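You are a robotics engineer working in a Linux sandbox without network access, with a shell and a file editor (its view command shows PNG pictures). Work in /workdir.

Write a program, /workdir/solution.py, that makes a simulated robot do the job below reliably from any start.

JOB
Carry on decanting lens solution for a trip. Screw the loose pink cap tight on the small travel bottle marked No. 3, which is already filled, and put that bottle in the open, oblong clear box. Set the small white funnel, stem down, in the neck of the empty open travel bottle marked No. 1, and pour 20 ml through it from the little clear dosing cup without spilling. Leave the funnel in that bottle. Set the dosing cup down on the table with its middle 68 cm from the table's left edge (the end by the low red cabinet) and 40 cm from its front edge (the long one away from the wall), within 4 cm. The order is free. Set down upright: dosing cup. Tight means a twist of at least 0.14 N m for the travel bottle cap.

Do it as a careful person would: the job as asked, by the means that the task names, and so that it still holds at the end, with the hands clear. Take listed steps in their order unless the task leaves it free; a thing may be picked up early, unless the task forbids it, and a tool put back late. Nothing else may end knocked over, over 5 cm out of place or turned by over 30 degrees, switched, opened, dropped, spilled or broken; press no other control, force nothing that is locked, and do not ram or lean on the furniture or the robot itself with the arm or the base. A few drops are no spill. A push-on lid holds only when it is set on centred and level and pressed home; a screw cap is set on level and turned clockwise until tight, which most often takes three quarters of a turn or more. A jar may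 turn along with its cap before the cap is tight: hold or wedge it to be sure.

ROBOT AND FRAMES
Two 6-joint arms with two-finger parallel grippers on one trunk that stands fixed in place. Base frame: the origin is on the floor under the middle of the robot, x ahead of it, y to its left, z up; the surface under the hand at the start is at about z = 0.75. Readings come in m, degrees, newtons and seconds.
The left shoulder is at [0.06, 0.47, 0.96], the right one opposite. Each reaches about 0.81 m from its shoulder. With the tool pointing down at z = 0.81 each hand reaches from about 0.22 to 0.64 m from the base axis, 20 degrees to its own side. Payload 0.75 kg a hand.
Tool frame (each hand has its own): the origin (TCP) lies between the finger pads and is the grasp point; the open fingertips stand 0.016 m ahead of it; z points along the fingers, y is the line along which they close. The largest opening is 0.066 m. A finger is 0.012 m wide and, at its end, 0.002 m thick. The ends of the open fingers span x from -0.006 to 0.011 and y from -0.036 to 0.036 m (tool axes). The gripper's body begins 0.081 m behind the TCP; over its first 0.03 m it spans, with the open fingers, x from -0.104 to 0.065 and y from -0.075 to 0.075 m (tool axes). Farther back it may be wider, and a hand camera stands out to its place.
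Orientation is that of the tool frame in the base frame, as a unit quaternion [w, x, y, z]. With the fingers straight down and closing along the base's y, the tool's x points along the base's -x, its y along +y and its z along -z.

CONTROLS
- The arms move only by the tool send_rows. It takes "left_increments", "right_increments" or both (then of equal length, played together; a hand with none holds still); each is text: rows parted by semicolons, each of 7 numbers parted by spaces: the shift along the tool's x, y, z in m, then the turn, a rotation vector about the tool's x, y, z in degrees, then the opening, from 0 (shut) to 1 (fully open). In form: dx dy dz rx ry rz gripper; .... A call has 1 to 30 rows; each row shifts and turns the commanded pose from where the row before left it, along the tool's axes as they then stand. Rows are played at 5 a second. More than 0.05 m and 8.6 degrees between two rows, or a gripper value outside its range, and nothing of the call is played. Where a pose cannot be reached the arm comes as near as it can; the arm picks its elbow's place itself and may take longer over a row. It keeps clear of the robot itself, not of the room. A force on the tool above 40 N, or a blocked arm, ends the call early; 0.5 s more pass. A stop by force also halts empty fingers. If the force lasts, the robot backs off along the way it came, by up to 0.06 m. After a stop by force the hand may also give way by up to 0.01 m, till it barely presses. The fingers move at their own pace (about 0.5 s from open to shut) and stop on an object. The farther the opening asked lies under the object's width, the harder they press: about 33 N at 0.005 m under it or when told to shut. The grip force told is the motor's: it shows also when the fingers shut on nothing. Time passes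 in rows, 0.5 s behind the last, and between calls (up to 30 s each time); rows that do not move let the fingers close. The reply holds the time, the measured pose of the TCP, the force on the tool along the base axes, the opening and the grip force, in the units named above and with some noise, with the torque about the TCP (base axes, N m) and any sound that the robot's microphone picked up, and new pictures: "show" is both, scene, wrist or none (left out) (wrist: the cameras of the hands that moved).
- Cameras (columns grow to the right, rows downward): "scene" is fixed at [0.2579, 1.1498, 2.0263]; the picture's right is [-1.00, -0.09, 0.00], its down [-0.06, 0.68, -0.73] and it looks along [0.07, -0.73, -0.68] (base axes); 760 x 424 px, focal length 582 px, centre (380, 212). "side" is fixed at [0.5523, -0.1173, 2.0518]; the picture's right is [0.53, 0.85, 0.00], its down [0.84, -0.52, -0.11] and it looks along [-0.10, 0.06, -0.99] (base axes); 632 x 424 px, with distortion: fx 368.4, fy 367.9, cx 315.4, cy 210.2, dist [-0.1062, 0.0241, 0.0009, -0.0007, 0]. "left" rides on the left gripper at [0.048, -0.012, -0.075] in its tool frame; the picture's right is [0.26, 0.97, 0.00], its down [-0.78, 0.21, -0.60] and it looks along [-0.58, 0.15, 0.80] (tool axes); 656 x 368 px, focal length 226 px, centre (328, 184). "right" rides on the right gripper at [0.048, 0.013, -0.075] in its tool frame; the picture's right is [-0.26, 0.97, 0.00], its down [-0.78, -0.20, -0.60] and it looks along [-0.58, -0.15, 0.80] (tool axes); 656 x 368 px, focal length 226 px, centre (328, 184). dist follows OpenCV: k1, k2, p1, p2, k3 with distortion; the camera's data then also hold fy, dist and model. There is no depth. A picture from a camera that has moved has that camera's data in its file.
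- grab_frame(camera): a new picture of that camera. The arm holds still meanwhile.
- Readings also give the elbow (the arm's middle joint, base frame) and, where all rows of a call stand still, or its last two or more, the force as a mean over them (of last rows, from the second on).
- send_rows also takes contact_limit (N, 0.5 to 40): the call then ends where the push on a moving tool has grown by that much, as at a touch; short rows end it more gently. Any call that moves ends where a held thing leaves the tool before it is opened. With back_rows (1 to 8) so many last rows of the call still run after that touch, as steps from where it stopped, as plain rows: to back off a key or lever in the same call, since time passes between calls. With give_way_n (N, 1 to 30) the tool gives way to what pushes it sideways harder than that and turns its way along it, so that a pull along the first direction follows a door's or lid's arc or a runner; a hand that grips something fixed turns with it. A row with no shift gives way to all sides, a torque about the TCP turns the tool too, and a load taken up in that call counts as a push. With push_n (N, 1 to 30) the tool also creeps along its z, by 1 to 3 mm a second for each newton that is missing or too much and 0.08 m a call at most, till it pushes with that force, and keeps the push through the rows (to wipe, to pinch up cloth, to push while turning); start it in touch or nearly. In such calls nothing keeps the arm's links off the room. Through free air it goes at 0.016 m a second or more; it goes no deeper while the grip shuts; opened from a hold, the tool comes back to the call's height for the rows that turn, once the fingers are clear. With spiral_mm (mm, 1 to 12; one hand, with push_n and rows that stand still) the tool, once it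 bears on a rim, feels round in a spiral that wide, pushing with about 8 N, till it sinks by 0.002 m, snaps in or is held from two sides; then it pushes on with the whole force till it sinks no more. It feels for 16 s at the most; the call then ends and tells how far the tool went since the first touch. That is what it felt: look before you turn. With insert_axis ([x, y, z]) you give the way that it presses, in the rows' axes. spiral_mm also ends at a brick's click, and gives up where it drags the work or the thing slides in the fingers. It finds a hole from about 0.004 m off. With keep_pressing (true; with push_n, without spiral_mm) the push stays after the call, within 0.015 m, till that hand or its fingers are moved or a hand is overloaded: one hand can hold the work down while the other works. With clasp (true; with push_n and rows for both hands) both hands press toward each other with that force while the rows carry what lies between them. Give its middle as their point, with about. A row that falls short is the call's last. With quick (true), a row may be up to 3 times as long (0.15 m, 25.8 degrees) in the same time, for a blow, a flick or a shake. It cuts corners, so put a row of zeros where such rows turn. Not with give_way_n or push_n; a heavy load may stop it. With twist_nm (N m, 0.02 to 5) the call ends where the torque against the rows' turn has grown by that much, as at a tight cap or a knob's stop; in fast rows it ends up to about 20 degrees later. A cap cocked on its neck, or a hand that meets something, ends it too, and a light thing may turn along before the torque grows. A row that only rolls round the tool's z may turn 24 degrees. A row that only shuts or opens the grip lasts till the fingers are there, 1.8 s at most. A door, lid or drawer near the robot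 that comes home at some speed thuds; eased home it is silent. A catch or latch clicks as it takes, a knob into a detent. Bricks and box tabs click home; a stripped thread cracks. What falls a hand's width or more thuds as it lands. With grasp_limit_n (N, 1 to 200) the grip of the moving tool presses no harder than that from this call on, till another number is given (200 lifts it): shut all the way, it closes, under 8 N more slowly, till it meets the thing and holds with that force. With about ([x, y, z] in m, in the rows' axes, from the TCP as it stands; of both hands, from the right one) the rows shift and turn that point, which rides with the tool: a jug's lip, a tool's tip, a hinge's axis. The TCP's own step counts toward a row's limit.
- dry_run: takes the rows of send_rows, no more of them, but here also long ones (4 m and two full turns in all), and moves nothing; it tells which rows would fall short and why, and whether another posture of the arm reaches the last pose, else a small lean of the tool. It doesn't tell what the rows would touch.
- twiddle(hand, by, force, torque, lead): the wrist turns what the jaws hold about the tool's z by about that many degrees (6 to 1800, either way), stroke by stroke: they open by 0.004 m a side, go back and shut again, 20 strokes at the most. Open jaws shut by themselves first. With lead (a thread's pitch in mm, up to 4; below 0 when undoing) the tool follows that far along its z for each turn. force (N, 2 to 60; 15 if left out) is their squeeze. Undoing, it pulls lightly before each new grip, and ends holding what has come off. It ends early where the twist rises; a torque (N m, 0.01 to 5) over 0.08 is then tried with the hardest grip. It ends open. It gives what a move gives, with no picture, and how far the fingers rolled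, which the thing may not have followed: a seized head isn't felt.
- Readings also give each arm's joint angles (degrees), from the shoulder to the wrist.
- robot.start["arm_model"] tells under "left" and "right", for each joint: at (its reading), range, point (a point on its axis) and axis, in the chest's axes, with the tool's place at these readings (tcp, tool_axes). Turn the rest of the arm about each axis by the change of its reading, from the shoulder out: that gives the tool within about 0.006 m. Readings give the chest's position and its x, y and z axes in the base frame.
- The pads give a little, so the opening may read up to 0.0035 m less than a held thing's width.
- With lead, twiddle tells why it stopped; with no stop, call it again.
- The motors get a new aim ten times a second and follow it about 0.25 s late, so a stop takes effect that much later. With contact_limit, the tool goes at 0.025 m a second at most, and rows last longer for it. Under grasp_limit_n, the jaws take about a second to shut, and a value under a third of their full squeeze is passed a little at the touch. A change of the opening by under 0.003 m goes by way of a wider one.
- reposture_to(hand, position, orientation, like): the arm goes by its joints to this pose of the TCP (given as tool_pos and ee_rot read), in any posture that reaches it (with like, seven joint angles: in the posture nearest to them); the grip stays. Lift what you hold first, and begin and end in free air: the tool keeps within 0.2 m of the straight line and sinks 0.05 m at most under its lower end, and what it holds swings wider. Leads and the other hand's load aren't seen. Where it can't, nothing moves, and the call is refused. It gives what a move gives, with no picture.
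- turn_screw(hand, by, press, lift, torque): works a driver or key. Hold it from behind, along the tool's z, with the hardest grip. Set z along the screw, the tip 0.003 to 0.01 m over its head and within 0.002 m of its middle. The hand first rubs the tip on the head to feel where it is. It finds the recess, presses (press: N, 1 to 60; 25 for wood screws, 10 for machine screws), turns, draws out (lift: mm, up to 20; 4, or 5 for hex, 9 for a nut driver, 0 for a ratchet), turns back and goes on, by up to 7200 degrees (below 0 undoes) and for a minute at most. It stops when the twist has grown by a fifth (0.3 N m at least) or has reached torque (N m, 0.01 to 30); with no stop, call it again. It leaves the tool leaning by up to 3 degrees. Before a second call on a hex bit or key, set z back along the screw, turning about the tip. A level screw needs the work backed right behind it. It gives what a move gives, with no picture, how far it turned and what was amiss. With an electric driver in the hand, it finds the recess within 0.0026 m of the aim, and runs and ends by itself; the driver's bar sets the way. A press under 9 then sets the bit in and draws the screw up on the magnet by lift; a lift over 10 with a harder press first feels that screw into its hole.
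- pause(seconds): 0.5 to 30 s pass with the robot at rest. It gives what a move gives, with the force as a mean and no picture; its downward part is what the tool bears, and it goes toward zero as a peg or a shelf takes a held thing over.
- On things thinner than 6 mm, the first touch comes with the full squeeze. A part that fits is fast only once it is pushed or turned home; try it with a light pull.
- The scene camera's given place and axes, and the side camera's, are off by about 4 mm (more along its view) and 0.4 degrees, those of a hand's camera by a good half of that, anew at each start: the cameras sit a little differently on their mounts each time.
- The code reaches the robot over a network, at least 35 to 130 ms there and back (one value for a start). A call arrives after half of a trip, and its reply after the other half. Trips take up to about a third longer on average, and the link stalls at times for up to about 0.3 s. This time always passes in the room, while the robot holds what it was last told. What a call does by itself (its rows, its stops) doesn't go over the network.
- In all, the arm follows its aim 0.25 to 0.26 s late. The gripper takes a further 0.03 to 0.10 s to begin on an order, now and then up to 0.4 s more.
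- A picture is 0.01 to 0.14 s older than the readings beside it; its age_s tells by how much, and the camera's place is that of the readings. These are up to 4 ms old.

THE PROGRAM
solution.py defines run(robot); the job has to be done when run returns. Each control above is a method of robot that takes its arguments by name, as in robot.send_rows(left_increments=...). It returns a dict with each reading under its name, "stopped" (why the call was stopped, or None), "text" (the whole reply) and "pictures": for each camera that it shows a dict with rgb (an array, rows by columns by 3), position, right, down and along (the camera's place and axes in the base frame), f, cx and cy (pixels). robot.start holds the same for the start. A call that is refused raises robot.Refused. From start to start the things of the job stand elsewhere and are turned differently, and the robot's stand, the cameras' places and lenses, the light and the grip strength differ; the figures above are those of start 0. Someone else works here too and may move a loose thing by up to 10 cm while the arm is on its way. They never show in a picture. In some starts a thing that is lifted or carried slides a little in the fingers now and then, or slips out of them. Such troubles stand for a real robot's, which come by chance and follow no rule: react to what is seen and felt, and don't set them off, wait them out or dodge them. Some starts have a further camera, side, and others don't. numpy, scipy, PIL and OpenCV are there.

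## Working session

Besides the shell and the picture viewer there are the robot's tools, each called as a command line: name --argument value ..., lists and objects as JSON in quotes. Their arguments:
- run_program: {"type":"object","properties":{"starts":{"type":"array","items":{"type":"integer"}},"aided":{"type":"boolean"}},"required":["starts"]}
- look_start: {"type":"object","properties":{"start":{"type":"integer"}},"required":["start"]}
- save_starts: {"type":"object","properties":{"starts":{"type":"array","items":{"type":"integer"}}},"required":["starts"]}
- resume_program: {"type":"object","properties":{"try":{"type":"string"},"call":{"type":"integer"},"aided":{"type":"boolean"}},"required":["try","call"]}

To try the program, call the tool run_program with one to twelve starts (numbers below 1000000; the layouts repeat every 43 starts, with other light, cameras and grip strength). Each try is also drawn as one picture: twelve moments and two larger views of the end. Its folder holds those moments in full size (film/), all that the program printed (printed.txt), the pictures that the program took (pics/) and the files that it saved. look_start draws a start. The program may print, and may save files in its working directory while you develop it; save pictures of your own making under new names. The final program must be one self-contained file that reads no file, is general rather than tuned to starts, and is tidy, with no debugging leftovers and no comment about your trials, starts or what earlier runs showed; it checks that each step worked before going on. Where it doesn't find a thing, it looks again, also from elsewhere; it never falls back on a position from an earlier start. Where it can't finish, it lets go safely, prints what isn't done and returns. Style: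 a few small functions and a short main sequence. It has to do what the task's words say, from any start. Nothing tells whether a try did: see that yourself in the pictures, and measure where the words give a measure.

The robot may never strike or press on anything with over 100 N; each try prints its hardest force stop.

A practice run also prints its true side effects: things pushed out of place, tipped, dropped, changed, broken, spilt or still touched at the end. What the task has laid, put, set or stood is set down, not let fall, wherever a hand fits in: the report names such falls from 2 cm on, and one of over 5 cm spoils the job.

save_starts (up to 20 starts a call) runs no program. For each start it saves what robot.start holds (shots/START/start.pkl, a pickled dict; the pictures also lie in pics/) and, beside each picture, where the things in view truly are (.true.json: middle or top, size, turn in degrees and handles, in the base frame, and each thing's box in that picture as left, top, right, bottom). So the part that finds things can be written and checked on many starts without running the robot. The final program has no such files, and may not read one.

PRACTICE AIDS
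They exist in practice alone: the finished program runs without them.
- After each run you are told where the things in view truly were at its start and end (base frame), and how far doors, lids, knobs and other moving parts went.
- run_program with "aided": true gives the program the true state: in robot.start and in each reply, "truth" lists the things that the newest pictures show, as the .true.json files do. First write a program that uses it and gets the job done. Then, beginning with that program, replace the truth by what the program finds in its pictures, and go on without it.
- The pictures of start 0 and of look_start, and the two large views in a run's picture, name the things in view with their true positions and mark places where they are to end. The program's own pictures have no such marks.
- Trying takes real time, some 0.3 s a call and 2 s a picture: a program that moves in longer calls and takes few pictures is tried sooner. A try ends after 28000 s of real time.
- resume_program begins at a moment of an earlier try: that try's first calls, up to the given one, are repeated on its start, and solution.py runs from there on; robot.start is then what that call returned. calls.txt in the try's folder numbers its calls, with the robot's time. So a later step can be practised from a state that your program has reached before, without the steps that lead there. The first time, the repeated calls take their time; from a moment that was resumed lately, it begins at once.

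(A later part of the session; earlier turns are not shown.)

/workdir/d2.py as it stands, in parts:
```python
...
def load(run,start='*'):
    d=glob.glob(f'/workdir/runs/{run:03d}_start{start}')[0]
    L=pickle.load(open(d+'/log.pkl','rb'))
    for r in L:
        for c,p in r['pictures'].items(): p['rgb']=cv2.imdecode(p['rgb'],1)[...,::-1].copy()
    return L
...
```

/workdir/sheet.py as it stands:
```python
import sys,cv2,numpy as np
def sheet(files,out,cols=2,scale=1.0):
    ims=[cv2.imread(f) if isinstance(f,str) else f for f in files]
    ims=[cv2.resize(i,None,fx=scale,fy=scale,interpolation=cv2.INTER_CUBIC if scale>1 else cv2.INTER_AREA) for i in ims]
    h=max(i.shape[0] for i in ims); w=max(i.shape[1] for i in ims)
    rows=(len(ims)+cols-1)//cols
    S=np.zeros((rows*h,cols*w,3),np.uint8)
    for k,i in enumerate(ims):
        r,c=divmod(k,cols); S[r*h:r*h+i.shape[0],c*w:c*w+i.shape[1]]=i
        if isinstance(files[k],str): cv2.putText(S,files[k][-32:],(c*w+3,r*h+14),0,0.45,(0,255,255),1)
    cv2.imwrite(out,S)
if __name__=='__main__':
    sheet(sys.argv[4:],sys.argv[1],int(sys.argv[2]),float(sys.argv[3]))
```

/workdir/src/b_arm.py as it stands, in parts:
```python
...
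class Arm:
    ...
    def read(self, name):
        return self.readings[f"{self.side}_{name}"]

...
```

run_program --starts '[22,27,28,26,31,32,4,5,6,12,14,16]' --aided true

```text
start 22: the program ran to its end; ended at 700 s after 338 calls; force stops 0; side effects: none; picture: runs/063_start22/film.png
truly, at the start (base frame, m): travel bottle middle [0.471, 0.133, 0.79], turned 180.0 degrees; travel box middle [0.489, -0.087, 0.78], turned -36.0 degrees; small funnel middle [0.297, 0.131, 0.778], turned 130.0 degrees; travel bottle middle [0.274, -0.021, 0.79], turned -21.0 degrees; dosing cup middle [0.561, -0.309, 0.771], turned -93.0 degrees; table top [0.665, -0.02, 0.75], turned -90.0 degrees; travel bottle cap middle [0.38, 0.19, 0.761], turned -90.0 degrees
truly, at the end (base frame, m): travel bottle middle [0.486, -0.088, 0.794], turned 64.0 degrees; travel box middle [0.489, -0.087, 0.78], turned -36.0 degrees; small funnel middle [0.274, -0.023, 0.833], turned 128.0 degrees; travel bottle middle [0.274, -0.023, 0.79], turned -22.0 degrees; dosing cup middle [0.62, -0.229, 0.771], turned -84.0 degrees; table top [0.665, -0.02, 0.75], turned -90.0 degrees; microfibre cloth middle [0.593, -0.592, 0.753], its own corners [[0.504, -0.51, 0.753], [0.511, -0.676, 0.753], [0.677, -0.672, 0.753], [0.671, -0.506, 0.753]], 100% lying open
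truly, parts that move: kitchen scale tare button slides from 0 (shut) to 2 (open) mm: -0 at the start, -0 to -0 on the way, -0 at the end

start 27: the program ran to its end; ended at 929 s after 407 calls; force stops 0; side effects: none; picture: runs/063_start27/film.png
truly, at the start (base frame, m): travel bottle middle [0.434, 0.141, 0.79], turned -64.0 degrees; travel box middle [0.562, -0.055, 0.78], turned -120.0 degrees; small funnel middle [0.284, -0.027, 0.778], turned -176.0 degrees; travel bottle middle [0.392, -0.205, 0.79], turned 175.0 degrees; dosing cup middle [0.468, -0.427, 0.771], turned 164.0 degrees; table top [0.615, -0.07, 0.75], turned -90.0 degrees; travel bottle cap middle [0.33, 0.14, 0.761], turned -90.0 degrees
truly, at the end (base frame, m): travel bottle middle [0.564, -0.053, 0.794], turned -54.0 degrees; travel box middle [0.561, -0.055, 0.78], turned -119.0 degrees; small funnel middle [0.392, -0.205, 0.836], turned 151.0 degrees; travel bottle middle [0.392, -0.205, 0.79], turned 175.0 degrees; dosing cup middle [0.572, -0.282, 0.771], turned -177.0 degrees; table top [0.615, -0.07, 0.75], turned -90.0 degrees; microfibre cloth middle [0.543, -0.642, 0.753], its own corners [[0.454, -0.56, 0.753], [0.461, -0.726, 0.753], [0.627, -0.722, 0.753], [0.621, -0.556, 0.753]], 100% lying open
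truly, parts that move: lens solution bottle flip lid turns from 0 (shut) to 150 (open) degrees: -0 at the start, -0 to -0 on the way, -0 at the end
pack_bottle: the right arm was held up: stopped in row 12 (right hand): the held thing left the tool; the commanded pose is now the measured one

start 28: the program ran to its end; ended at 854 s after 473 calls; force stops 0; side effects: none; picture: runs/063_start28/film.png
truly, at the start (base frame, m): travel bottle middle [0.637, 0.292, 0.79], turned 159.0 degrees; travel box middle [0.656, 0.081, 0.78], turned 172.0 degrees; small funnel middle [0.47, 0.132, 0.778], turned -43.0 degrees; travel bottle middle [0.394, -0.021, 0.79], turned -43.0 degrees; dosing cup middle [0.571, -0.263, 0.771], turned -9.0 degrees; table top [0.665, 0.03, 0.75], turned -90.0 degrees; travel bottle cap middle [0.38, 0.24, 0.761], turned -90.0 degrees
truly, at the end (base frame, m): travel bottle middle [0.622, 0.092, 0.794], turned 61.0 degrees; travel box middle [0.649, 0.088, 0.78], turned 176.0 degrees; small funnel middle [0.394, -0.021, 0.836], turned -49.0 degrees; travel bottle middle [0.394, -0.021, 0.79], turned -43.0 degrees; dosing cup middle [0.631, -0.182, 0.771], turned -6.0 degrees; table top [0.665, 0.03, 0.75], turned -90.0 degrees; microfibre cloth middle [0.593, -0.542, 0.753], its own corners [[0.504, -0.46, 0.753], [0.51, -0.626, 0.753], [0.677, -0.622, 0.753], [0.671, -0.456, 0.753]], 100% lying open
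truly, parts that move: lens solution bottle flip lid turns from 0 (shut) to 150 (open) degrees: -0 at the start, -0 to -0 on the way, -0 at the end

start 26: the program ran to its end; ended at 720 s after 341 calls; force stops 0; side effects: none; picture: runs/063_start26/film.png
truly, at the start (base frame, m): travel bottle middle [0.436, 0.273, 0.79], turned 1.0 degrees; travel box middle [0.532, 0.138, 0.78], turned 90.0 degrees; small funnel middle [0.262, 0.102, 0.778], turned -53.0 degrees; travel bottle middle [0.47, -0.019, 0.79], turned 66.0 degrees; dosing cup middle [0.459, -0.119, 0.771], turned 5.0 degrees; table top [0.615, -0.02, 0.75], turned -90.0 degrees; travel bottle cap middle [0.33, 0.19, 0.761], turned -90.0 degrees
truly, at the end (base frame, m): travel bottle middle [0.533, 0.137, 0.794], turned -99.0 degrees; travel box middle [0.532, 0.138, 0.78], turned 90.0 degrees; small funnel middle [0.47, -0.02, 0.833], turned -55.0 degrees; travel bottle middle [0.47, -0.02, 0.79], turned 65.0 degrees; dosing cup middle [0.562, -0.231, 0.771], turned -11.0 degrees; table top [0.615, -0.02, 0.75], turned -90.0 degrees; microfibre cloth middle [0.543, -0.592, 0.753], its own corners [[0.454, -0.51, 0.753], [0.461, -0.676, 0.753], [0.627, -0.672, 0.753], [0.621, -0.506, 0.753]], 100% lying open; lens case cap middle [0.684, -0.525, 0.783], turned -90.0 degrees; travel bottle cap middle [0.533, 0.137, 0.827], turned -6.0 degrees
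truly, parts that move: kitchen scale tare button slides from 0 (shut) to 2 (open) mm: -0 at the start, -0 to -0 on the way, -0 at the end; lens solution bottle flip lid turns from 0 (shut) to 150 (open) degrees: -0 at the start, -0 to -0 on the way, -0 at the end

start 31: the program ran to its end; ended at 930 s after 489 calls; force stops 0; side effects: none; picture: runs/063_start31/film.png
truly, at the start (base frame, m): travel bottle middle [0.44, -0.07, 0.79], turned 115.0 degrees; travel box middle [0.674, -0.09, 0.78], turned 43.0 degrees; small funnel middle [0.352, -0.045, 0.778], turned -143.0 degrees; travel bottle middle [0.251, -0.104, 0.79], turned 71.0 degrees; dosing cup middle [0.482, -0.357, 0.771], turned 78.0 degrees; table top [0.615, -0.12, 0.75], turned -90.0 degrees; travel bottle cap middle [0.33, 0.09, 0.761], turned -90.0 degrees
truly, at the end (base frame, m): travel bottle middle [0.65, -0.107, 0.794], turned -109.0 degrees; travel box middle [0.672, -0.09, 0.78], turned 44.0 degrees; small funnel middle [0.251, -0.104, 0.833], turned -111.0 degrees; travel bottle middle [0.251, -0.104, 0.79], turned 69.0 degrees; dosing cup middle [0.571, -0.329, 0.771], turned 85.0 degrees; table top [0.615, -0.12, 0.75], turned -90.0 degrees; microfibre cloth middle [0.543, -0.692, 0.753], its own corners [[0.454, -0.61, 0.753], [0.46, -0.776, 0.753], [0.627, -0.772, 0.753], [0.621, -0.606, 0.753]], 100% lying open; lens case cap middle [0.672, -0.625, 0.783], turned -90.0 degrees
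truly, parts that move: lens solution bottle flip lid turns from 0 (shut) to 150 (open) degrees: -0 at the start, -0 to -0 on the way, -0 at the end
seat_funnel: the funnel's stem does not find the neck

start 32: the program ran to its end; ended at 1278 s after 835 calls; force stops 0; side effects: none; picture: runs/063_start32/film.png
truly, at the start (base frame, m): travel bottle middle [0.423, 0.186, 0.79], turned 4.0 degrees; travel box middle [0.552, 0.097, 0.78], turned 32.0 degrees; small funnel middle [0.221, 0.167, 0.778], turned 176.0 degrees; travel bottle middle [0.32, -0.075, 0.79], turned 167.0 degrees; dosing cup middle [0.465, -0.308, 0.771], turned -94.0 degrees; table top [0.615, -0.02, 0.75], turned -90.0 degrees; travel bottle cap middle [0.33, 0.19, 0.761], turned -90.0 degrees
truly, at the end (base frame, m): travel bottle middle [0.554, 0.098, 0.794], turned -117.0 degrees; travel box middle [0.552, 0.097, 0.78], turned 32.0 degrees; small funnel middle [0.324, -0.077, 0.835], turned 179.0 degrees; travel bottle middle [0.324, -0.077, 0.79], turned 167.0 degrees; dosing cup middle [0.569, -0.231, 0.771], turned -89.0 degrees; table top [0.615, -0.02, 0.75], turned -90.0 degrees; microfibre cloth middle [0.543, -0.592, 0.753], its own corners [[0.454, -0.51, 0.753], [0.461, -0.676, 0.753], [0.627, -0.672, 0.753], [0.621, -0.506, 0.753]], 100% lying open; lens case cap middle [0.686, -0.525, 0.783], turned -90.0 degrees
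truly, parts that move: lens solution bottle flip lid turns from 0 (shut) to 150 (open) degrees: -0 at the start, -0 to -0 on the way, -0 at the end
seat_funnel: the funnel's stem does not find the neck

start 4: the program ran to its end; ended at 723 s after 324 calls; force stops 0; side effects: none; picture: runs/063_start4/film.png
truly, at the start (base frame, m): travel bottle middle [0.421, 0.036, 0.79], turned -6.0 degrees; travel box middle [0.611, 0.094, 0.78], turned -60.0 degrees; small funnel middle [0.342, 0.0, 0.778], turned -30.0 degrees; travel bottle middle [0.289, 0.073, 0.79], turned 78.0 degrees; dosing cup middle [0.381, -0.372, 0.771], turned -173.0 degrees; table top [0.565, -0.02, 0.75], turned -90.0 degrees; travel bottle cap middle [0.28, 0.19, 0.761], turned -90.0 degrees
truly, at the end (base frame, m): travel bottle middle [0.594, 0.119, 0.794], turned -97.0 degrees; travel box middle [0.61, 0.094, 0.78], turned -60.0 degrees; small funnel middle [0.289, 0.073, 0.833], turned -41.0 degrees; travel bottle middle [0.289, 0.073, 0.79], turned 79.0 degrees; dosing cup middle [0.514, -0.233, 0.771], turned -165.0 degrees; table top [0.565, -0.02, 0.75], turned -90.0 degrees; microfibre cloth middle [0.493, -0.592, 0.753], its own corners [[0.404, -0.51, 0.753], [0.411, -0.676, 0.753], [0.577, -0.672, 0.753], [0.571, -0.506, 0.753]], 100% lying open; lens case cap middle [0.646, -0.525, 0.783], turned -90.0 degrees; waste beaker middle [0.681, -0.625, 0.797], turned -90.0 degrees
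truly, parts that move: lens solution bottle flip lid turns from 0 (shut) to 150 (open) degrees: -0 at the start, -0 to -0 on the way, -0 at the end; kitchen scale tare button slides from 0 (shut) to 2 (open) mm: -0 at the start, -0 to -0 on the way, -0 at the end

start 5: the program ran to its end; ended at 751 s after 323 calls; force stops 0; side effects: none; picture: runs/063_start5/film.png
truly, at the start (base frame, m): travel bottle middle [0.365, 0.043, 0.79], turned -173.0 degrees; travel box middle [0.594, 0.005, 0.78], turned 81.0 degrees; small funnel middle [0.285, 0.02, 0.778], turned -159.0 degrees; travel bottle middle [0.302, -0.207, 0.79], turned 29.0 degrees; dosing cup middle [0.395, -0.254, 0.771], turned -73.0 degrees; table top [0.565, -0.07, 0.75], turned -90.0 degrees; travel bottle cap middle [0.28, 0.14, 0.761], turned -90.0 degrees
truly, at the end (base frame, m): travel bottle middle [0.602, 0.038, 0.794], turned 112.0 degrees; travel box middle [0.594, 0.005, 0.78], turned 82.0 degrees; small funnel middle [0.301, -0.208, 0.833], turned -179.0 degrees; travel bottle middle [0.301, -0.208, 0.79], turned 31.0 degrees; dosing cup middle [0.515, -0.281, 0.771], turned -83.0 degrees; table top [0.565, -0.07, 0.75], turned -90.0 degrees; microfibre cloth middle [0.493, -0.642, 0.753], its own corners [[0.404, -0.56, 0.753], [0.41, -0.726, 0.753], [0.577, -0.722, 0.753], [0.571, -0.556, 0.753]], 100% lying open; lens case cap middle [0.665, -0.593, 0.783], turned -90.0 degrees
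truly, parts that move: lens solution bottle flip lid turns from 0 (shut) to 150 (open) degrees: -0 at the start, -0 to -0 on the way, -0 at the end; kitchen scale tare button slides from 0 (shut) to 2 (open) mm: -0 at the start, -0 to -0 on the way, -0 at the end

start 6: the program ran to its end; ended at 672 s after 286 calls; force stops 0; side effects: none; picture: runs/063_start6/film.png
truly, at the start (base frame, m): travel bottle middle [0.428, 0.036, 0.79], turned -136.0 degrees; travel box middle [0.537, 0.054, 0.78], turned -78.0 degrees; small funnel middle [0.288, 0.025, 0.778], turned 84.0 degrees; travel bottle middle [0.477, -0.16, 0.79], turned 128.0 degrees; dosing cup middle [0.455, -0.365, 0.771], turned -180.0 degrees; table top [0.615, -0.02, 0.75], turned -90.0 degrees; travel bottle cap middle [0.33, 0.19, 0.761], turned -90.0 degrees
truly, at the end (base frame, m): travel bottle middle [0.532, 0.082, 0.794], turned 122.0 degrees; travel box middle [0.537, 0.054, 0.78], turned -78.0 degrees; small funnel middle [0.476, -0.161, 0.833], turned 66.0 degrees; travel bottle middle [0.476, -0.161, 0.79], turned 126.0 degrees; dosing cup middle [0.578, -0.236, 0.771], turned -171.0 degrees; table top [0.615, -0.02, 0.75], turned -90.0 degrees; microfibre cloth middle [0.543, -0.592, 0.753], its own corners [[0.454, -0.51, 0.753], [0.46, -0.676, 0.753], [0.627, -0.672, 0.753], [0.621, -0.506, 0.753]], 100% lying open
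truly, parts that move: lens solution bottle flip lid turns from 0 (shut) to 150 (open) degrees: -0 at the start, -0 to -0 on the way, -0 at the end

start 12: the program ran to its end; ended at 734 s after 329 calls; force stops 0; side effects: none; picture: runs/063_start12/film.png
truly, at the start (base frame, m): travel bottle middle [0.451, 0.183, 0.79], turned -176.0 degrees; travel box middle [0.555, -0.003, 0.78], turned 45.0 degrees; small funnel middle [0.239, 0.111, 0.778], turned 13.0 degrees; travel bottle middle [0.285, -0.069, 0.79], turned -46.0 degrees; dosing cup middle [0.497, -0.313, 0.771], turned 36.0 degrees; table top [0.565, -0.02, 0.75], turned -90.0 degrees; travel bottle cap middle [0.28, 0.19, 0.761], turned -90.0 degrees
truly, at the end (base frame, m): travel bottle middle [0.556, -0.002, 0.794], turned 97.0 degrees; travel box middle [0.555, -0.003, 0.78], turned 45.0 degrees; small funnel middle [0.285, -0.069, 0.833], turned 14.0 degrees; travel bottle middle [0.285, -0.069, 0.79], turned -46.0 degrees; dosing cup middle [0.513, -0.227, 0.771], turned 44.0 degrees; table top [0.565, -0.02, 0.75], turned -90.0 degrees; microfibre cloth middle [0.493, -0.592, 0.753], its own corners [[0.404, -0.51, 0.753], [0.411, -0.676, 0.753], [0.577, -0.672, 0.753], [0.571, -0.506, 0.753]], 100% lying open; lens case cap middle [0.665, -0.559, 0.783], turned -90.0 degrees
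truly, parts that move: lens solution bottle flip lid turns from 0 (shut) to 150 (open) degrees: -0 at the start, -0 to -0 on the way, -0 at the end; kitchen scale tare button slides from 0 (shut) to 2 (open) mm: -0 at the start, -0 to -0 on the way, -0 at the end

start 14: the program ran to its end; ended at 761 s after 333 calls; force stops 0; side effects: none; picture: runs/063_start14/film.png
truly, at the start (base frame, m): travel bottle middle [0.48, 0.196, 0.79], turned -27.0 degrees; travel box middle [0.564, -0.031, 0.78], turned 173.0 degrees; small funnel middle [0.246, 0.143, 0.778], turned -168.0 degrees; travel bottle middle [0.332, 0.091, 0.79], turned -86.0 degrees; dosing cup middle [0.526, -0.225, 0.771], turned -12.0 degrees; table top [0.665, 0.03, 0.75], turned -90.0 degrees; travel bottle cap middle [0.38, 0.24, 0.761], turned -90.0 degrees
truly, at the end (base frame, m): travel bottle middle [0.532, -0.027, 0.794], turned -128.0 degrees; travel box middle [0.563, -0.029, 0.78], turned 174.0 degrees; small funnel middle [0.331, 0.092, 0.833], turned -173.0 degrees; travel bottle middle [0.331, 0.092, 0.79], turned -83.0 degrees; dosing cup middle [0.621, -0.188, 0.771], turned -18.0 degrees; table top [0.665, 0.03, 0.75], turned -90.0 degrees; microfibre cloth middle [0.593, -0.542, 0.753], its own corners [[0.504, -0.46, 0.753], [0.511, -0.626, 0.753], [0.677, -0.622, 0.753], [0.671, -0.456, 0.753]], 100% lying open
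truly, parts that move: kitchen scale tare button slides from 0 (shut) to 2 (open) mm: -0 at the start, -0 to -0 on the way, -0 at the end

start 16: the program ran to its end; ended at 776 s after 371 calls; force stops 0; side effects: none; picture: runs/063_start16/film.png
truly, at the start (base frame, m): travel bottle middle [0.48, 0.147, 0.79], turned 92.0 degrees; travel box middle [0.661, -0.143, 0.78], turned 99.0 degrees; small funnel middle [0.226, -0.092, 0.778], turned 44.0 degrees; travel bottle middle [0.453, -0.138, 0.79], turned -43.0 degrees; dosing cup middle [0.51, -0.268, 0.771], turned 53.0 degrees; table top [0.615, -0.12, 0.75], turned -90.0 degrees; travel bottle cap middle [0.33, 0.09, 0.761], turned -90.0 degrees
truly, at the end (base frame, m): travel bottle middle [0.664, -0.142, 0.794], turned -39.0 degrees; travel box middle [0.658, -0.143, 0.78], turned 101.0 degrees; small funnel middle [0.452, -0.137, 0.833], turned 18.0 degrees; travel bottle middle [0.452, -0.137, 0.79], turned -42.0 degrees; dosing cup middle [0.562, -0.334, 0.771], turned 45.0 degrees; table top [0.615, -0.12, 0.75], turned -90.0 degrees; microfibre cloth middle [0.543, -0.692, 0.753], its own corners [[0.454, -0.61, 0.753], [0.461, -0.776, 0.753], [0.627, -0.772, 0.753], [0.621, -0.606, 0.753]], 100% lying open
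truly, parts that move: lens solution bottle flip lid turns from 0 (shut) to 150 (open) degrees: -0 at the start, -0 to -0 on the way, -0 at the end
```

```bash
cd /workdir && for s in 22 27 28 26 31 32 4 5 6 12 14 16; do echo "== $s doses: $(grep ' dose ' runs/063_start$s/dev.txt | awk '{printf $NF" "}') pink: $(grep ' pink ' runs/063_start$s/dev.txt | awk '{printf $NF" "}') homes: $(grep -c ' home ' runs/063_start$s/dev.txt) $(grep votes runs/063_start$s/dev.txt | cut -d' ' -f5-)"; grep -E "torque" runs/063_start$s/dev.txt | cut -c1-20,120-260 | head -3; done; echo; grep -n "pack_bottle" -A45 runs/063_start27/dev.txt | cut -c1-220 | head -64
```

```text
== 22 doses: 0.0 22.8  pink: 0.075  homes: 6 votes [1 1 1 1 1] [0 0 0 0]
[120 t308]   call l  measured one'] tcp [ 330  121 1001] q5 -71 F [0.8, -1.3, 1.1] M [0.05, 0.18, -0.26] gaps 0.0249 0.0309
== 27 doses: 0.0 21.2  pink: 0.106  homes: 2 votes [1 1 0 1 1] [0 0 0 0]
[149 t356]   call l  measured one'] tcp [ 329  123 1004] q5 -47 F [-4.9, 7.7, -6.0] M [-0.2, -0.34, -0.1] gaps 0.0248 0.0296
== 28 doses: 0.0 21.0  pink: 0.124  homes: 7 votes [1 1] [0 0 0 0]
[165 t384]   call l  measured one'] tcp [330 118 998] q5 -81 F [-2.9, 3.8, -3.1] M [-0.31, -0.07, -0.08] gaps 0.025 0.0286
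== 26 doses: 0.0 21.0  pink: 0.084  homes: 3 votes [1 1 1 1] [0 0 0]
[161 t365]   call l  measured one'] tcp [332 120 998] q5 -76 F [-2.3, 4.5, -2.0] M [-0.29, -0.13, -0.17] gaps 0.0248 0.0296
== 31 doses: 0.0 20.8  pink: 0.121  homes: 6 votes [1 1 1 1 1 1 1 1] [0 0 0 0 0 0]
[149 t372]   call l  measured one'] tcp [332 124 995] q5 53 F [-5.5, 6.6, -4.7] M [-0.23, -0.3, -0.15] gaps 0.0245 0.0297
== 32 doses: 28.7  pink: 0.088  homes: 19 votes [1 1 1 1 1 1] [0 0 0]
[123 t326]   call l  measured one'] tcp [ 331  121 1008] q5 -44 F [-0.6, 0.5, -0.7] M [0.22, 0.14, -0.06] gaps 0.0248 0.029
== 4 doses: 0.0 22.1  pink: 0.103  homes: 3 votes [1 1 1 1 1 1 1 1 1] [0 0 0 0]
[161 t401]   call l  measured one'] tcp [ 328  124 1004] q5 -53 F [-4.0, 5.1, -3.5] M [-0.23, -0.3, -0.21] gaps 0.025 0.0296
== 5 doses: 0.0 21.9  pink: 0.061  homes: 2 votes [1 1 1 1 1 1 1] [0 0 0 0]
[139 t342]   call l  measured one'] tcp [ 331  122 1004] q5 -74 F [-7.8, 8.2, -5.9] M [-0.3, -0.36, -0.02] gaps 0.0252 0.0288
== 6 doses: 0.0 21.5  pink: 0.086  homes: 2 votes [1 1 1 1 1 1 1] [0 1 0 0 0]
[153 t380]   call l  measured one'] tcp [331 122 997] q5 -51 F [-3.7, 4.2, -4.1] M [-0.19, -0.28, -0.16] gaps 0.0252 0.0295
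== 12 doses: 0.0 21.9  pink: 0.11  homes: 3 votes [1 1 1] [0 0 0 0 0]
[140 t356]   call l  measured one'] tcp [ 328  123 1002] q5 -85 F [-2.8, 4.9, -2.7] M [-0.29, -0.3, -0.07] gaps 0.0252 0.0299
== 14 doses: 0.0 21.5  pink: 0.082  homes: 2 votes [1 1 1 1 1 1] [0 0 0 0 0 0 0]
[186 t430]   call l  measured one'] tcp [ 329  123 1006] q5 -80 F [-6.5, 9.2, -7.2] M [-0.28, -0.27, -0.1] gaps 0.0248 0.0287
== 16 doses: 0.0 19.3 21.2  pink: 0.058  homes: 6 votes [1 1 1 1] [0 0 0 0]
[123 t307]   call l  measured one'] tcp [331 120 997] q5 -71 F [-5.3, 8.5, -5.9] M [-0.47, -0.2, -0.06] gaps 0.0252 0.0297

22:[155 t371] pack_bottle 
23-[159 t382]   box r True (array([3, 2]), 180)
24-[159 t382] set_down ('left', [385, 145, 750])
25-[164 t396]   load l b3 0.49 foot [-1.4 -0.4 83.2] up [ 0.2 -0.1 -0. ] gap 0.0248 true tilt 0 err [3 0 4] z 25 rel 146
26-[171 t409]   sees l b3 True [0.72] moved [-0.8  0.1 -0.2] err (array([3, 1]), 0)
27-[171 t409] pick ('b3', 'right', 50, None)
28-[171 t409] close_in ('right', array([-0.77,  0.  , -0.64]), None)
29-[175 t421]   sees r b3 True [0.8] moved [-0.7 -0.2 -0.3] err (array([2, 1]), 0)
30-[178 t425]   sees r b3 True [0.69] moved [-0.2 -0.6  0.2] err (array([2, 0]), 0)
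31-[184 t441]   call r ['stopped in row 12 (right hand): the held thing left the tool; the commanded pose is now the measured one'] tcp [384 143 935] q5 0 F [1.7, 3.3, 1.4] M [-0.27, 0.04, -0.04] gaps 0.0658 0.0
32-[184 t441] TROUBLE the right arm was held up: stopped in row 12 (right hand): the held thing left the tool; the commanded pose is now the measured one
33-[184 t441] regroup 
34-[190 t452]   sees r b1 True [0.7] moved [-0.3 -0.5  1. ] err (array([3, 0]), 0)
35-[192 t455]   sees r funnel True [0.89] moved [-0.5 -0.4 -0.3] err (array([3, 0]), 0)
36-[194 t460]   sees r cup True [0.82] moved [0.8 0.7 0. ] err (array([6, 2]), 0)
37-[196 t465]   box r True (array([3, 3]), 180)
38-[196 t465] find_missing ['b3']
39:[246 t585] pack_bottle 
40-[250 t596]   box r True (array([3, 2]), 180)
41-[250 t596] pick_fallen ([387, 149, 767], array([-0.97,  0.23,  0.  ]))
42-[250 t596] pick ('b3', 'left', 0, np.float64(146.74360478049306))
43-[250 t596] close_in ('left', array([-0.,  0., -1.]), 147)
44-[254 t605]   sees l b3 True [0.77] moved [ 0.1 -0.1 -0.3] err (array([42, -9]), 90)
45-[258 t617]   sees l b3 True [0.67] moved [ 0.5 -0.6  0.3] err (array([42, -9]), 90)
46-[265 t632]   load l b3 0.47 foot [78.2 -0.3  1.2] up [ -0.4 -57.3   0. ] gap 0.0227 true tilt 90 err [ 0  0 -1] z 138 
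47-[268 t651] set_down ('left', [445, 130, 750])
48-[271 t662]   load l b3 0 foot [78.2 -0.3  1.2] up [0. 0. 0.] gap 0.0227 true tilt 1 err [ 6 -2  3] z 26 rel 145
49-[279 t679]   sees l b3 True [0.68] moved [-0.4 -0.5 -0.3] err (array([4, 0]), 0)
50-[279 t679] pick ('b3', 'right', 50, None)
51-[279 t679] close_in ('right', array([-0.77,  0.  , -0.64]), None)
52-[283 t690]   sees r b3 True [0.76] moved [-0.1  0.8  0. ] err (array([3, 0]), 0)
53-[286 t695]   sees r b3 True [0.67] moved [-0.2 -0.5  0.3] err (array([3, 0]), 0)
54-[297 t717]   load r b3 0 foot [59.8 -0.  50.5] up [ 0.  -0.3  0. ] gap 0.025 true tilt 1 err [2 0 3] z 122 rel 146
55-[297 t717] set_down ('right', [565, -53, 752])
56-[300 t724]   load r b3 0 foot [59.8 -0.  50.5] up [0. 0. 0.] gap 0.025 true tilt 1 err [2 1 4] z 24 rel 145
57-[308 t740]   box r True (array([3, 2]), 179)
58-[310 t742]   pink True 0.106
59-[310 t742] free_cup 
60-[310 t742] seat_funnel 
61-[310 t742] pick ('funnel', 'right', 25, None)
62-[310 t742] close_in ('right', array([-0.42,  0.  , -0.91]), None)
63-[312 t746]   sees r funnel True [0.89] moved [ 0.7 -0.2  0.3] err (array([ 4, -1]), 0)
64-[315 t750]   sees r funnel True [0.89] moved [-0.2  0.2  0. ] err (array([3, 0]), 0)
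65-[323 t765]   load r funnel 0.82 foot [23.9 -0.1 50.3] up [-0.  -0.8  0. ] gap 0.0452 true tilt 1 err [4 1 0] z 118 
66-[325 t770]   load r funnel 0.76 foot [23.9 -0.1 49.9] up [ 0.   0.1 -0. ] gap 0.0452 true tilt 1 err [4 1 0] z 130 
67-[325 t770]   sees r b1 True [0.68] moved [ 1.8  1.  -1.9] err (array([5, 1]), 0)
68-[327 t773]   load r funnel 0.75 foot [23.8 -0.1 50.3] up [-0. -0.  0.] gap 0.0452 true tilt 1 err [4 1 0] z 98 
69-[327 t773]   sees r b1 True [0.68] moved [-0.  -0.4  1. ] err (array([5, 1]), 0)
70-[361 t807]   home 34 calls, miss [-1.6 -0.6 -4.7] aimed [0.8 0.6 3.1]
71-[362 t808]   load r funnel 0.63 foot [23.2 -0.3 51.2] up [-0.1  0.5  0. ] gap 0.0452 true tilt 1 err [ 5  1 -1] z 73 
72-[368 t818]   sees r b1 True [0.69] moved [1.9 1.6 2.7] err (array([6, 2]), 0)
73-[368 t818] pour 
74-[368 t818] pick ('cup', 'right', 50, None)
75-[368 t818] close_in ('right', array([-0.77,  0.  , -0.64]), None)
76-[370 t822]   sees r cup True [0.85] moved [-0.6 -0.9  0.3] err (array([6, 2]), 0)
77-[373 t828]   sees r cup True [0.64] moved [-0.   0.   2.1] err (array([6, 2]), 0)
78-[380 t845]   load r cup 0 foot [20.2  0.  17.4] up [ 0.  -0.1  0. ] gap 0.0334 true tilt 1 err [7 2 0] z 123 
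79-[382 t850]   load r cup 0 foot [20.2  0.  17.4] up [0. 0. 0.] gap 0.0334 true tilt 1 err [6 2 1] z 130 
80-[382 t850]   sees r b1 True [0.74] moved [-3.7 -2.5 -1.4] err (array([3, 0]), 0)
81-[382 t850]   dose 0.0
82-[382 t850] tip_cup 70
83-[395 t902]   load r cup 0 foot [20.2  0.  17.4] up [0. 0. 0.] gap 0.0334 true tilt 1 err [6 2 0] z 131 
84-[395 t902]   sees r b1 True [0.77] moved [ 0.8  0.3 -0.6] err (array([4, 0]), 0)
```

View /workdir/runs/063_start27/film.png

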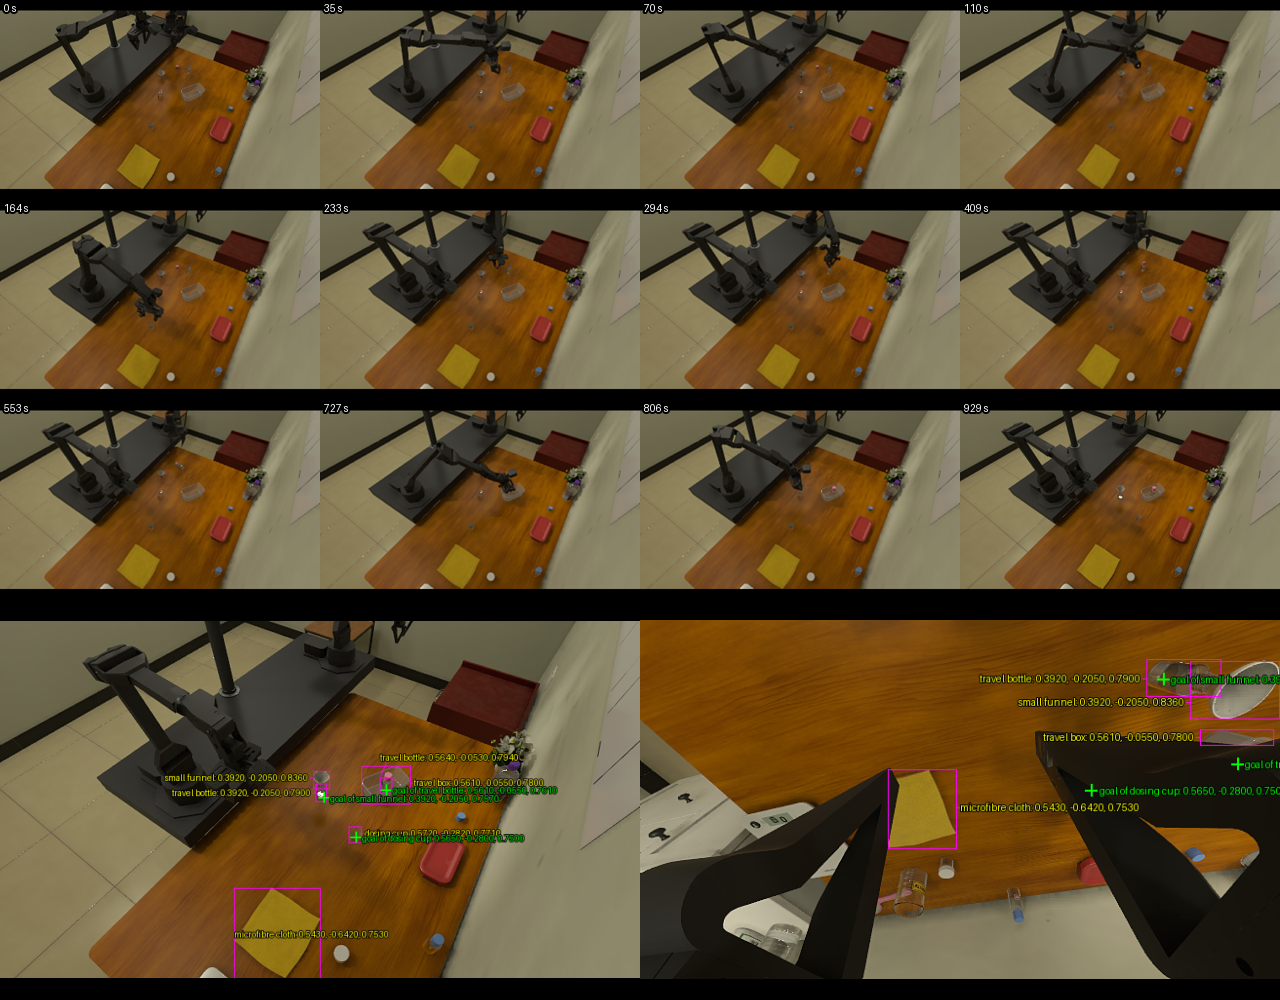

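```bash
cd /workdir && grep -n "seat_funnel" -A200 runs/063_start32/dev.txt | grep -vE "load [lr] funnel|close_in" | cut -c1-150 | head -75; cat > t66.py <<'EOF'
exec(open("d2.py").read())
import re
txt=open('runs/063_start32/dev.txt').read(); c=int(re.search(r'\[(\d+) t\d+\]   dose',txt)[1])
L=load(63,32); r=L[c]; side=list(r['pictures'])[0]
cv2.imwrite('v.png',cv2.resize(r['pictures'][side]['rgb'][...,::-1],None,fx=1.8,fy=1.8))
EOF
python3 t66.py
```

```text
38:[171 t430] seat_funnel 
39-[171 t430] pick ('funnel', 'left', 0, -40)
41-[173 t436]   sees l funnel True [0.73] moved [-0.4  0.6  0.4] err (array([3, 2]), 0)
42-[176 t442]   sees l funnel True [0.93] moved [-0.3 -0.2  0.4] err (array([3, 2]), 0)
44-[183 t458] set_down ('left', [265, 130, 750])
46-[192 t473]   sees l funnel True [0.93] moved [-3.7  0.8  0.8] err (array([2, 2]), 0)
47-[192 t473] pick ('funnel', 'left', 25, None)
49-[195 t479]   sees l funnel True [0.87] moved [ 0.3  0.3 -0.4] err (array([3, 2]), 0)
50-[198 t483]   sees l funnel True [0.88] moved [-0.3 -0.2 -0. ] err (array([2, 2]), 0)
53-[209 t508]   sees l b1 True [0.76] moved [ 0.1  0.4 -0.2] err (array([3, 2]), 0)
55-[211 t510]   sees l b1 True [0.71] moved [-0.6  0.5  1.3] err (array([2, 2]), 0)
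56-[239 t541]   home 28 calls, miss [ 0.3 -0.1  0.3] aimed [ 0.4 -0.6  4.4]
59-[243 t546]   sees l b1 True [0.71] moved [ 0.5 -0.4 -0.3] err (array([2, 2]), 0)
60-[263 t568]   home 20 calls, miss [-0.6  0.2  0.4] aimed [ 0.8 -1.9  8.9]
63-[267 t572]   sees l b1 True [0.73] moved [ 0.4 -0.1 -0. ] err (array([3, 2]), 0)
64-[292 t600]   home 25 calls, miss [-1.2  1.5  0.1] aimed [ 0.6 -1.5  7.2]
67-[296 t605]   sees l b1 True [0.77] moved [-0.1  0.3 -0.1] err (array([3, 2]), 0)
68-[301 t612]   home 5 calls, miss [-0.2  1.   0.1] aimed [ 1.  -1.7  8.8]
71-[305 t617]   sees l b1 True [0.72] moved [ 0.3 -0.1 -0.3] err (array([2, 2]), 0)
72-[343 t658]   home 38 calls, miss [ 0.1  0.7 -0.1] aimed [ 0.6 -0.7  4.1]
75-[347 t663]   sees l b1 True [0.74] moved [ 0.4 -0.2 -0.2] err (array([2, 3]), 0)
76-[365 t683]   home 18 calls, miss [-0.4 -0.5 -0.1] aimed [ 0.4 -1.6  6.8]
79-[369 t688]   sees l b1 True [0.69] moved [ 0.2 -0.3 -0.3] err (array([2, 2]), 0)
80-[382 t704]   home 13 calls, miss [-0.3 -0.2 -0.4] aimed [ 0.4 -0.8  3.9]
83-[386 t708]   sees l b1 True [0.77] moved [ 0.1 -0.4 -0.4] err (array([2, 2]), 0)
84-[428 t754]   home 42 calls, miss [-0.6  0.1 -0.3] aimed [-0.  -1.6  6.3]
87-[432 t758]   sees l b1 True [0.75] moved [ 0.4  0.2 -0.1] err (array([2, 2]), 0)
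88-[472 t802]   home 40 calls, miss [ 0.1  0.7 -0.3] aimed [ 0.3 -0.4  1.5]
90-[473 t803] TROUBLE the funnel's stem does not find the neck
91-[473 t803] regroup 
92-[481 t823]   sees r b1 True [0.64] moved [ 1.  -1.  -0.2] err (array([3, 2]), 0)
93-[483 t827]   sees r cup True [0.8] moved [0.8 0.5 0.3] err (array([5, 3]), 0)
94-[483 t827]   box l False False
95-[485 t832]   box r True (array([5, 2]), 0)
96-[485 t832] find_missing []
97:[485 t832] seat_funnel 
99-[490 t849]   sees l b1 True [0.78] moved [ 0.   0.1 -0.9] err (array([3, 2]), 0)
101-[492 t851]   sees l b1 True [0.68] moved [-0.5  0.2  0.8] err (array([2, 2]), 0)
102-[535 t899]   home 43 calls, miss [ 0.  -0.3 -0.4] aimed [ 0.3 -1.5  5.9]
105-[539 t904]   sees l b1 True [0.72] moved [ 0.1 -0.  -0. ] err (array([2, 2]), 0)
106-[562 t929]   home 23 calls, miss [ 0.1 -0.9  0.9] aimed [ 0.6 -1.3  7.4]
109-[566 t934]   sees l b1 True [0.76] moved [-0.5 -0.1  0.8] err (array([1, 2]), 0)
110-[600 t972]   home 34 calls, miss [ 0.1 -0.2  0.4] aimed [-0.2 -0.1  0.8]
113-[604 t977]   sees l b1 True [0.7] moved [ 0.1 -0.2  0.5] err (array([2, 1]), 0)
114-[635 t1011]   home 31 calls, miss [-0.   0.2  0.5] aimed [ 0.4 -0.4  3.1]
117-[639 t1016]   sees l b1 True [0.71] moved [-0.   0.1  0.7] err (array([2, 2]), 0)
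118-[681 t1061]   home 42 calls, miss [-1.  -1.1  0.3] aimed [-0.4 -1.4  3.3]
121-[685 t1065]   sees l b1 True [0.72] moved [-0.3  0.2  0.5] err (array([2, 1]), 0)
122-[703 t1086]   home 18 calls, miss [-0.6 -1.2  0.5] aimed [ 0.2 -1.   5.4]
125-[707 t1090]   sees l b1 True [0.77] moved [-0.2  0.5  0.6] err (array([1, 1]), 0)
126-[732 t1119]   home 25 calls, miss [ 0.3 -0.8  0.2] aimed [ 0.8 -1.1  6.7]
129-[736 t1123]   sees l b1 True [0.76] moved [-0.1 -0.2  0.5] err (array([1, 2]), 0)
130-[765 t1156]   home 29 calls, miss [ 0.  -0.2  0.3] aimed [ 0.2 -1.   4.8]
133-[769 t1160]   sees l b1 True [0.69] moved [-0.2 -0.   0.5] err (array([1, 1]), 0)
134-[800 t1195]   home 31 calls, miss [-1.3  1.3 -7.2] aimed [ 0.4 -0.5  4. ]
136-[807 t1207]   sees l b1 True [0.66] moved [ 1.9 -2.6  2.8] err (array([ 3, -2]), 0)
137-[807 t1207] pour 
138-[807 t1207] pick ('cup', 'right', 55, None)
140-[811 t1218]   sees r cup True [0.84] moved [-1.  -1.  -0.2] err (array([4, 2]), 0)
141-[814 t1225]   sees r cup True [0.61] moved [-0.4  0.3  2.1] err (array([4, 2]), 0)
142-[821 t1243]   load r cup 0 foot [21.  -0.  16.7] up [ 0.  -0.2 -0. ] gap 0.0333 true tilt 1 err [ 4  2 -1] z 124 
143-[823 t1248]   load r cup 0 foot [21.  -0.  16.7] up [0. 0. 0.] gap 0.0333 true tilt 1 err [ 3  2 -1] z 130 
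144-[823 t1248]   sees r b1 True [0.57] moved [-0.9  1.9 -2.2] err (array([2, 0]), 0)
145-[823 t1248]   dose 28.7
146-[823 t1248] park_cup 
147-[823 t1248] set_down ('right', [572, -230, 750])
148-[826 t1258]   load r cup 0 foot [21.  -0.  16.7] up [0. 0. 0.] gap 0.0333 true tilt 1 err [ 4  3 -1] z 24 
149-[832 t1268]   sees r cup True [0.63] moved [0.5 1.5 1.1] err (array([4, 2]), 0)
```

View /workdir/v.png

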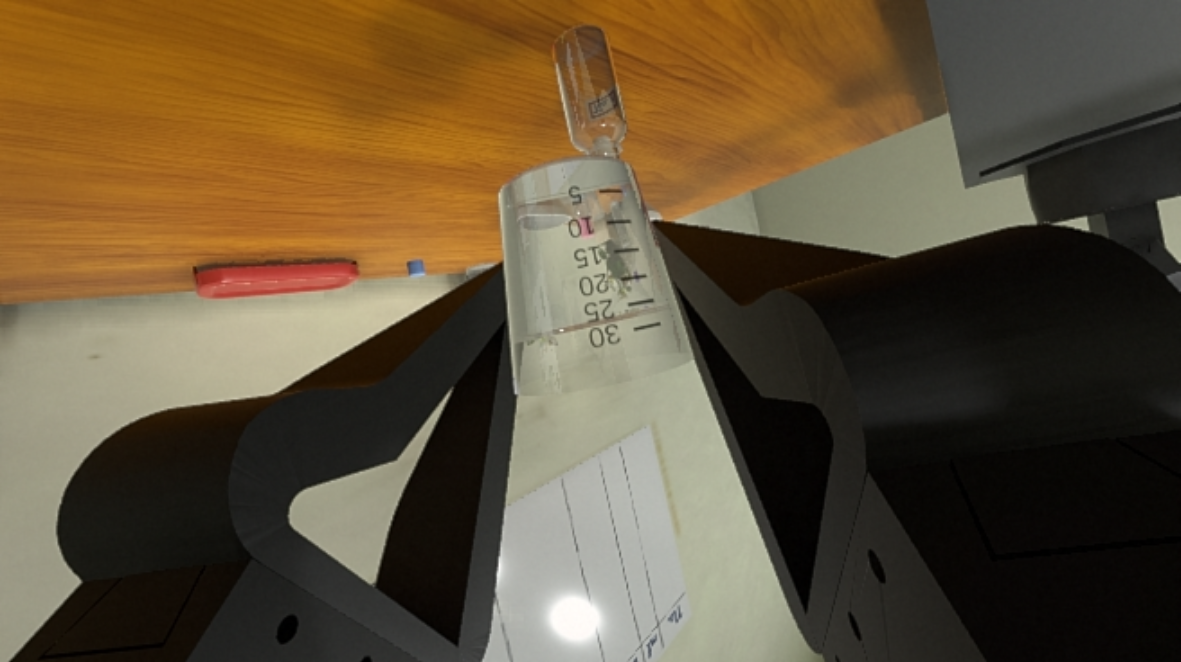

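```bash
cd /workdir && cat t48.py; echo ------; cat t52.py
```

```text
from d2 import *
import re
ims=[]
for run,s in eval(sys.argv[1]):
    L=load(run,s); txt=open(f'runs/{run:03d}_start{s}/dev.txt').read()
    row=[]
    for m in list(re.finditer(r'\[(\d+) t\d+\]\s+home',txt))[:10]:
        c=int(m[1])+1; r=L[c]; side=list(r['pictures'])[0]; a,v=logview(r,side); W=L[c-1]['world']; ld=W['arms'][side]['load']
        tip=a.pose().place(ld[1]); neck=np.array(W['feet']['empty'][0])+0.079*UP; t=np.linspace(0,6.28,12)[:,None]; ring=np.hstack([np.cos(t),np.sin(t),0*t])
        im,M=zoom(v,v.project(neck[None])[0],24,320); dots(im,M,v.project(neck+0.0093*ring),(0,255,0)); dots(im,M,v.project(tip+0.0049*ring),(0,0,255))
        cv2.putText(im,f'{run}_{s} {side[0]} z{(tip[2]-neck[2])*1e3:.0f}',(3,14),0,0.5,(255,255,255),1); row.append(im)
    row+=[np.zeros_like(row[0])]*(10-len(row)); ims+=[np.hstack(row[:5]),np.hstack(row[5:])]
cv2.imwrite('o.jpg',np.vstack(ims),[1,92])
------
from d2 import *
import re
def arm_at(r,side):
    a=Arm.__new__(Arm); a.side=side; a.readings=r; a.shoulder=np.array([0.06, 0.47 if side == "left" else -0.47, 0.96]); a.offsets=np.array(r['arms'][side]['offsets']); a.aim=np.array(r['arms'][side]['aim']); return a
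for run,s in eval(sys.argv[1]):
    L=load(run,s); txt=open(f'runs/{run:03d}_start{s}/dev.txt').read(); res=open(f'runs/{run:03d}_start{s}/printed.txt').read().split('\n')[0].split(' | ')
    for m,rs in zip(re.finditer(r'\[(\d+) t\d+\]\s+home (\d+)',txt),res):
        c=int(m[1]); W=L[c-1]['world']; side=[k for k in W['arms'] if W['arms'][k]['load']][0]; ld=W['arms'][side]['load']; out=[]; foot=np.array(W['feet']['empty'][0])
        for k in (c-2,c-1,c):
            a=arm_at(L[k],side); a.load=Load(None,np.array(ld[1]),np.array(ld[2])); x=unit(a.pose().axes[:,0]*[1,1,0]); d=a.load_foot()-foot
            sl=a.chain(a.joints()+a.offsets+[0,.1,0,0,0,0]).place(ld[1])-a.load_foot(); p=d+sl*(0.079-d[2])/sl[2]
            out.append('z%.1f lag%5.2f'%(d[2]*1e3,(a.aim-a.joints())[1])+(' r%4.1f s%4.1f'%(p@x*1e3,p@np.cross(UP,x)*1e3) if k>=c-1 else ''))
        print(run,'foot%4.1f'%((foot[2]-TABLE)*1e3),' | '.join(out),rs[:18])
```

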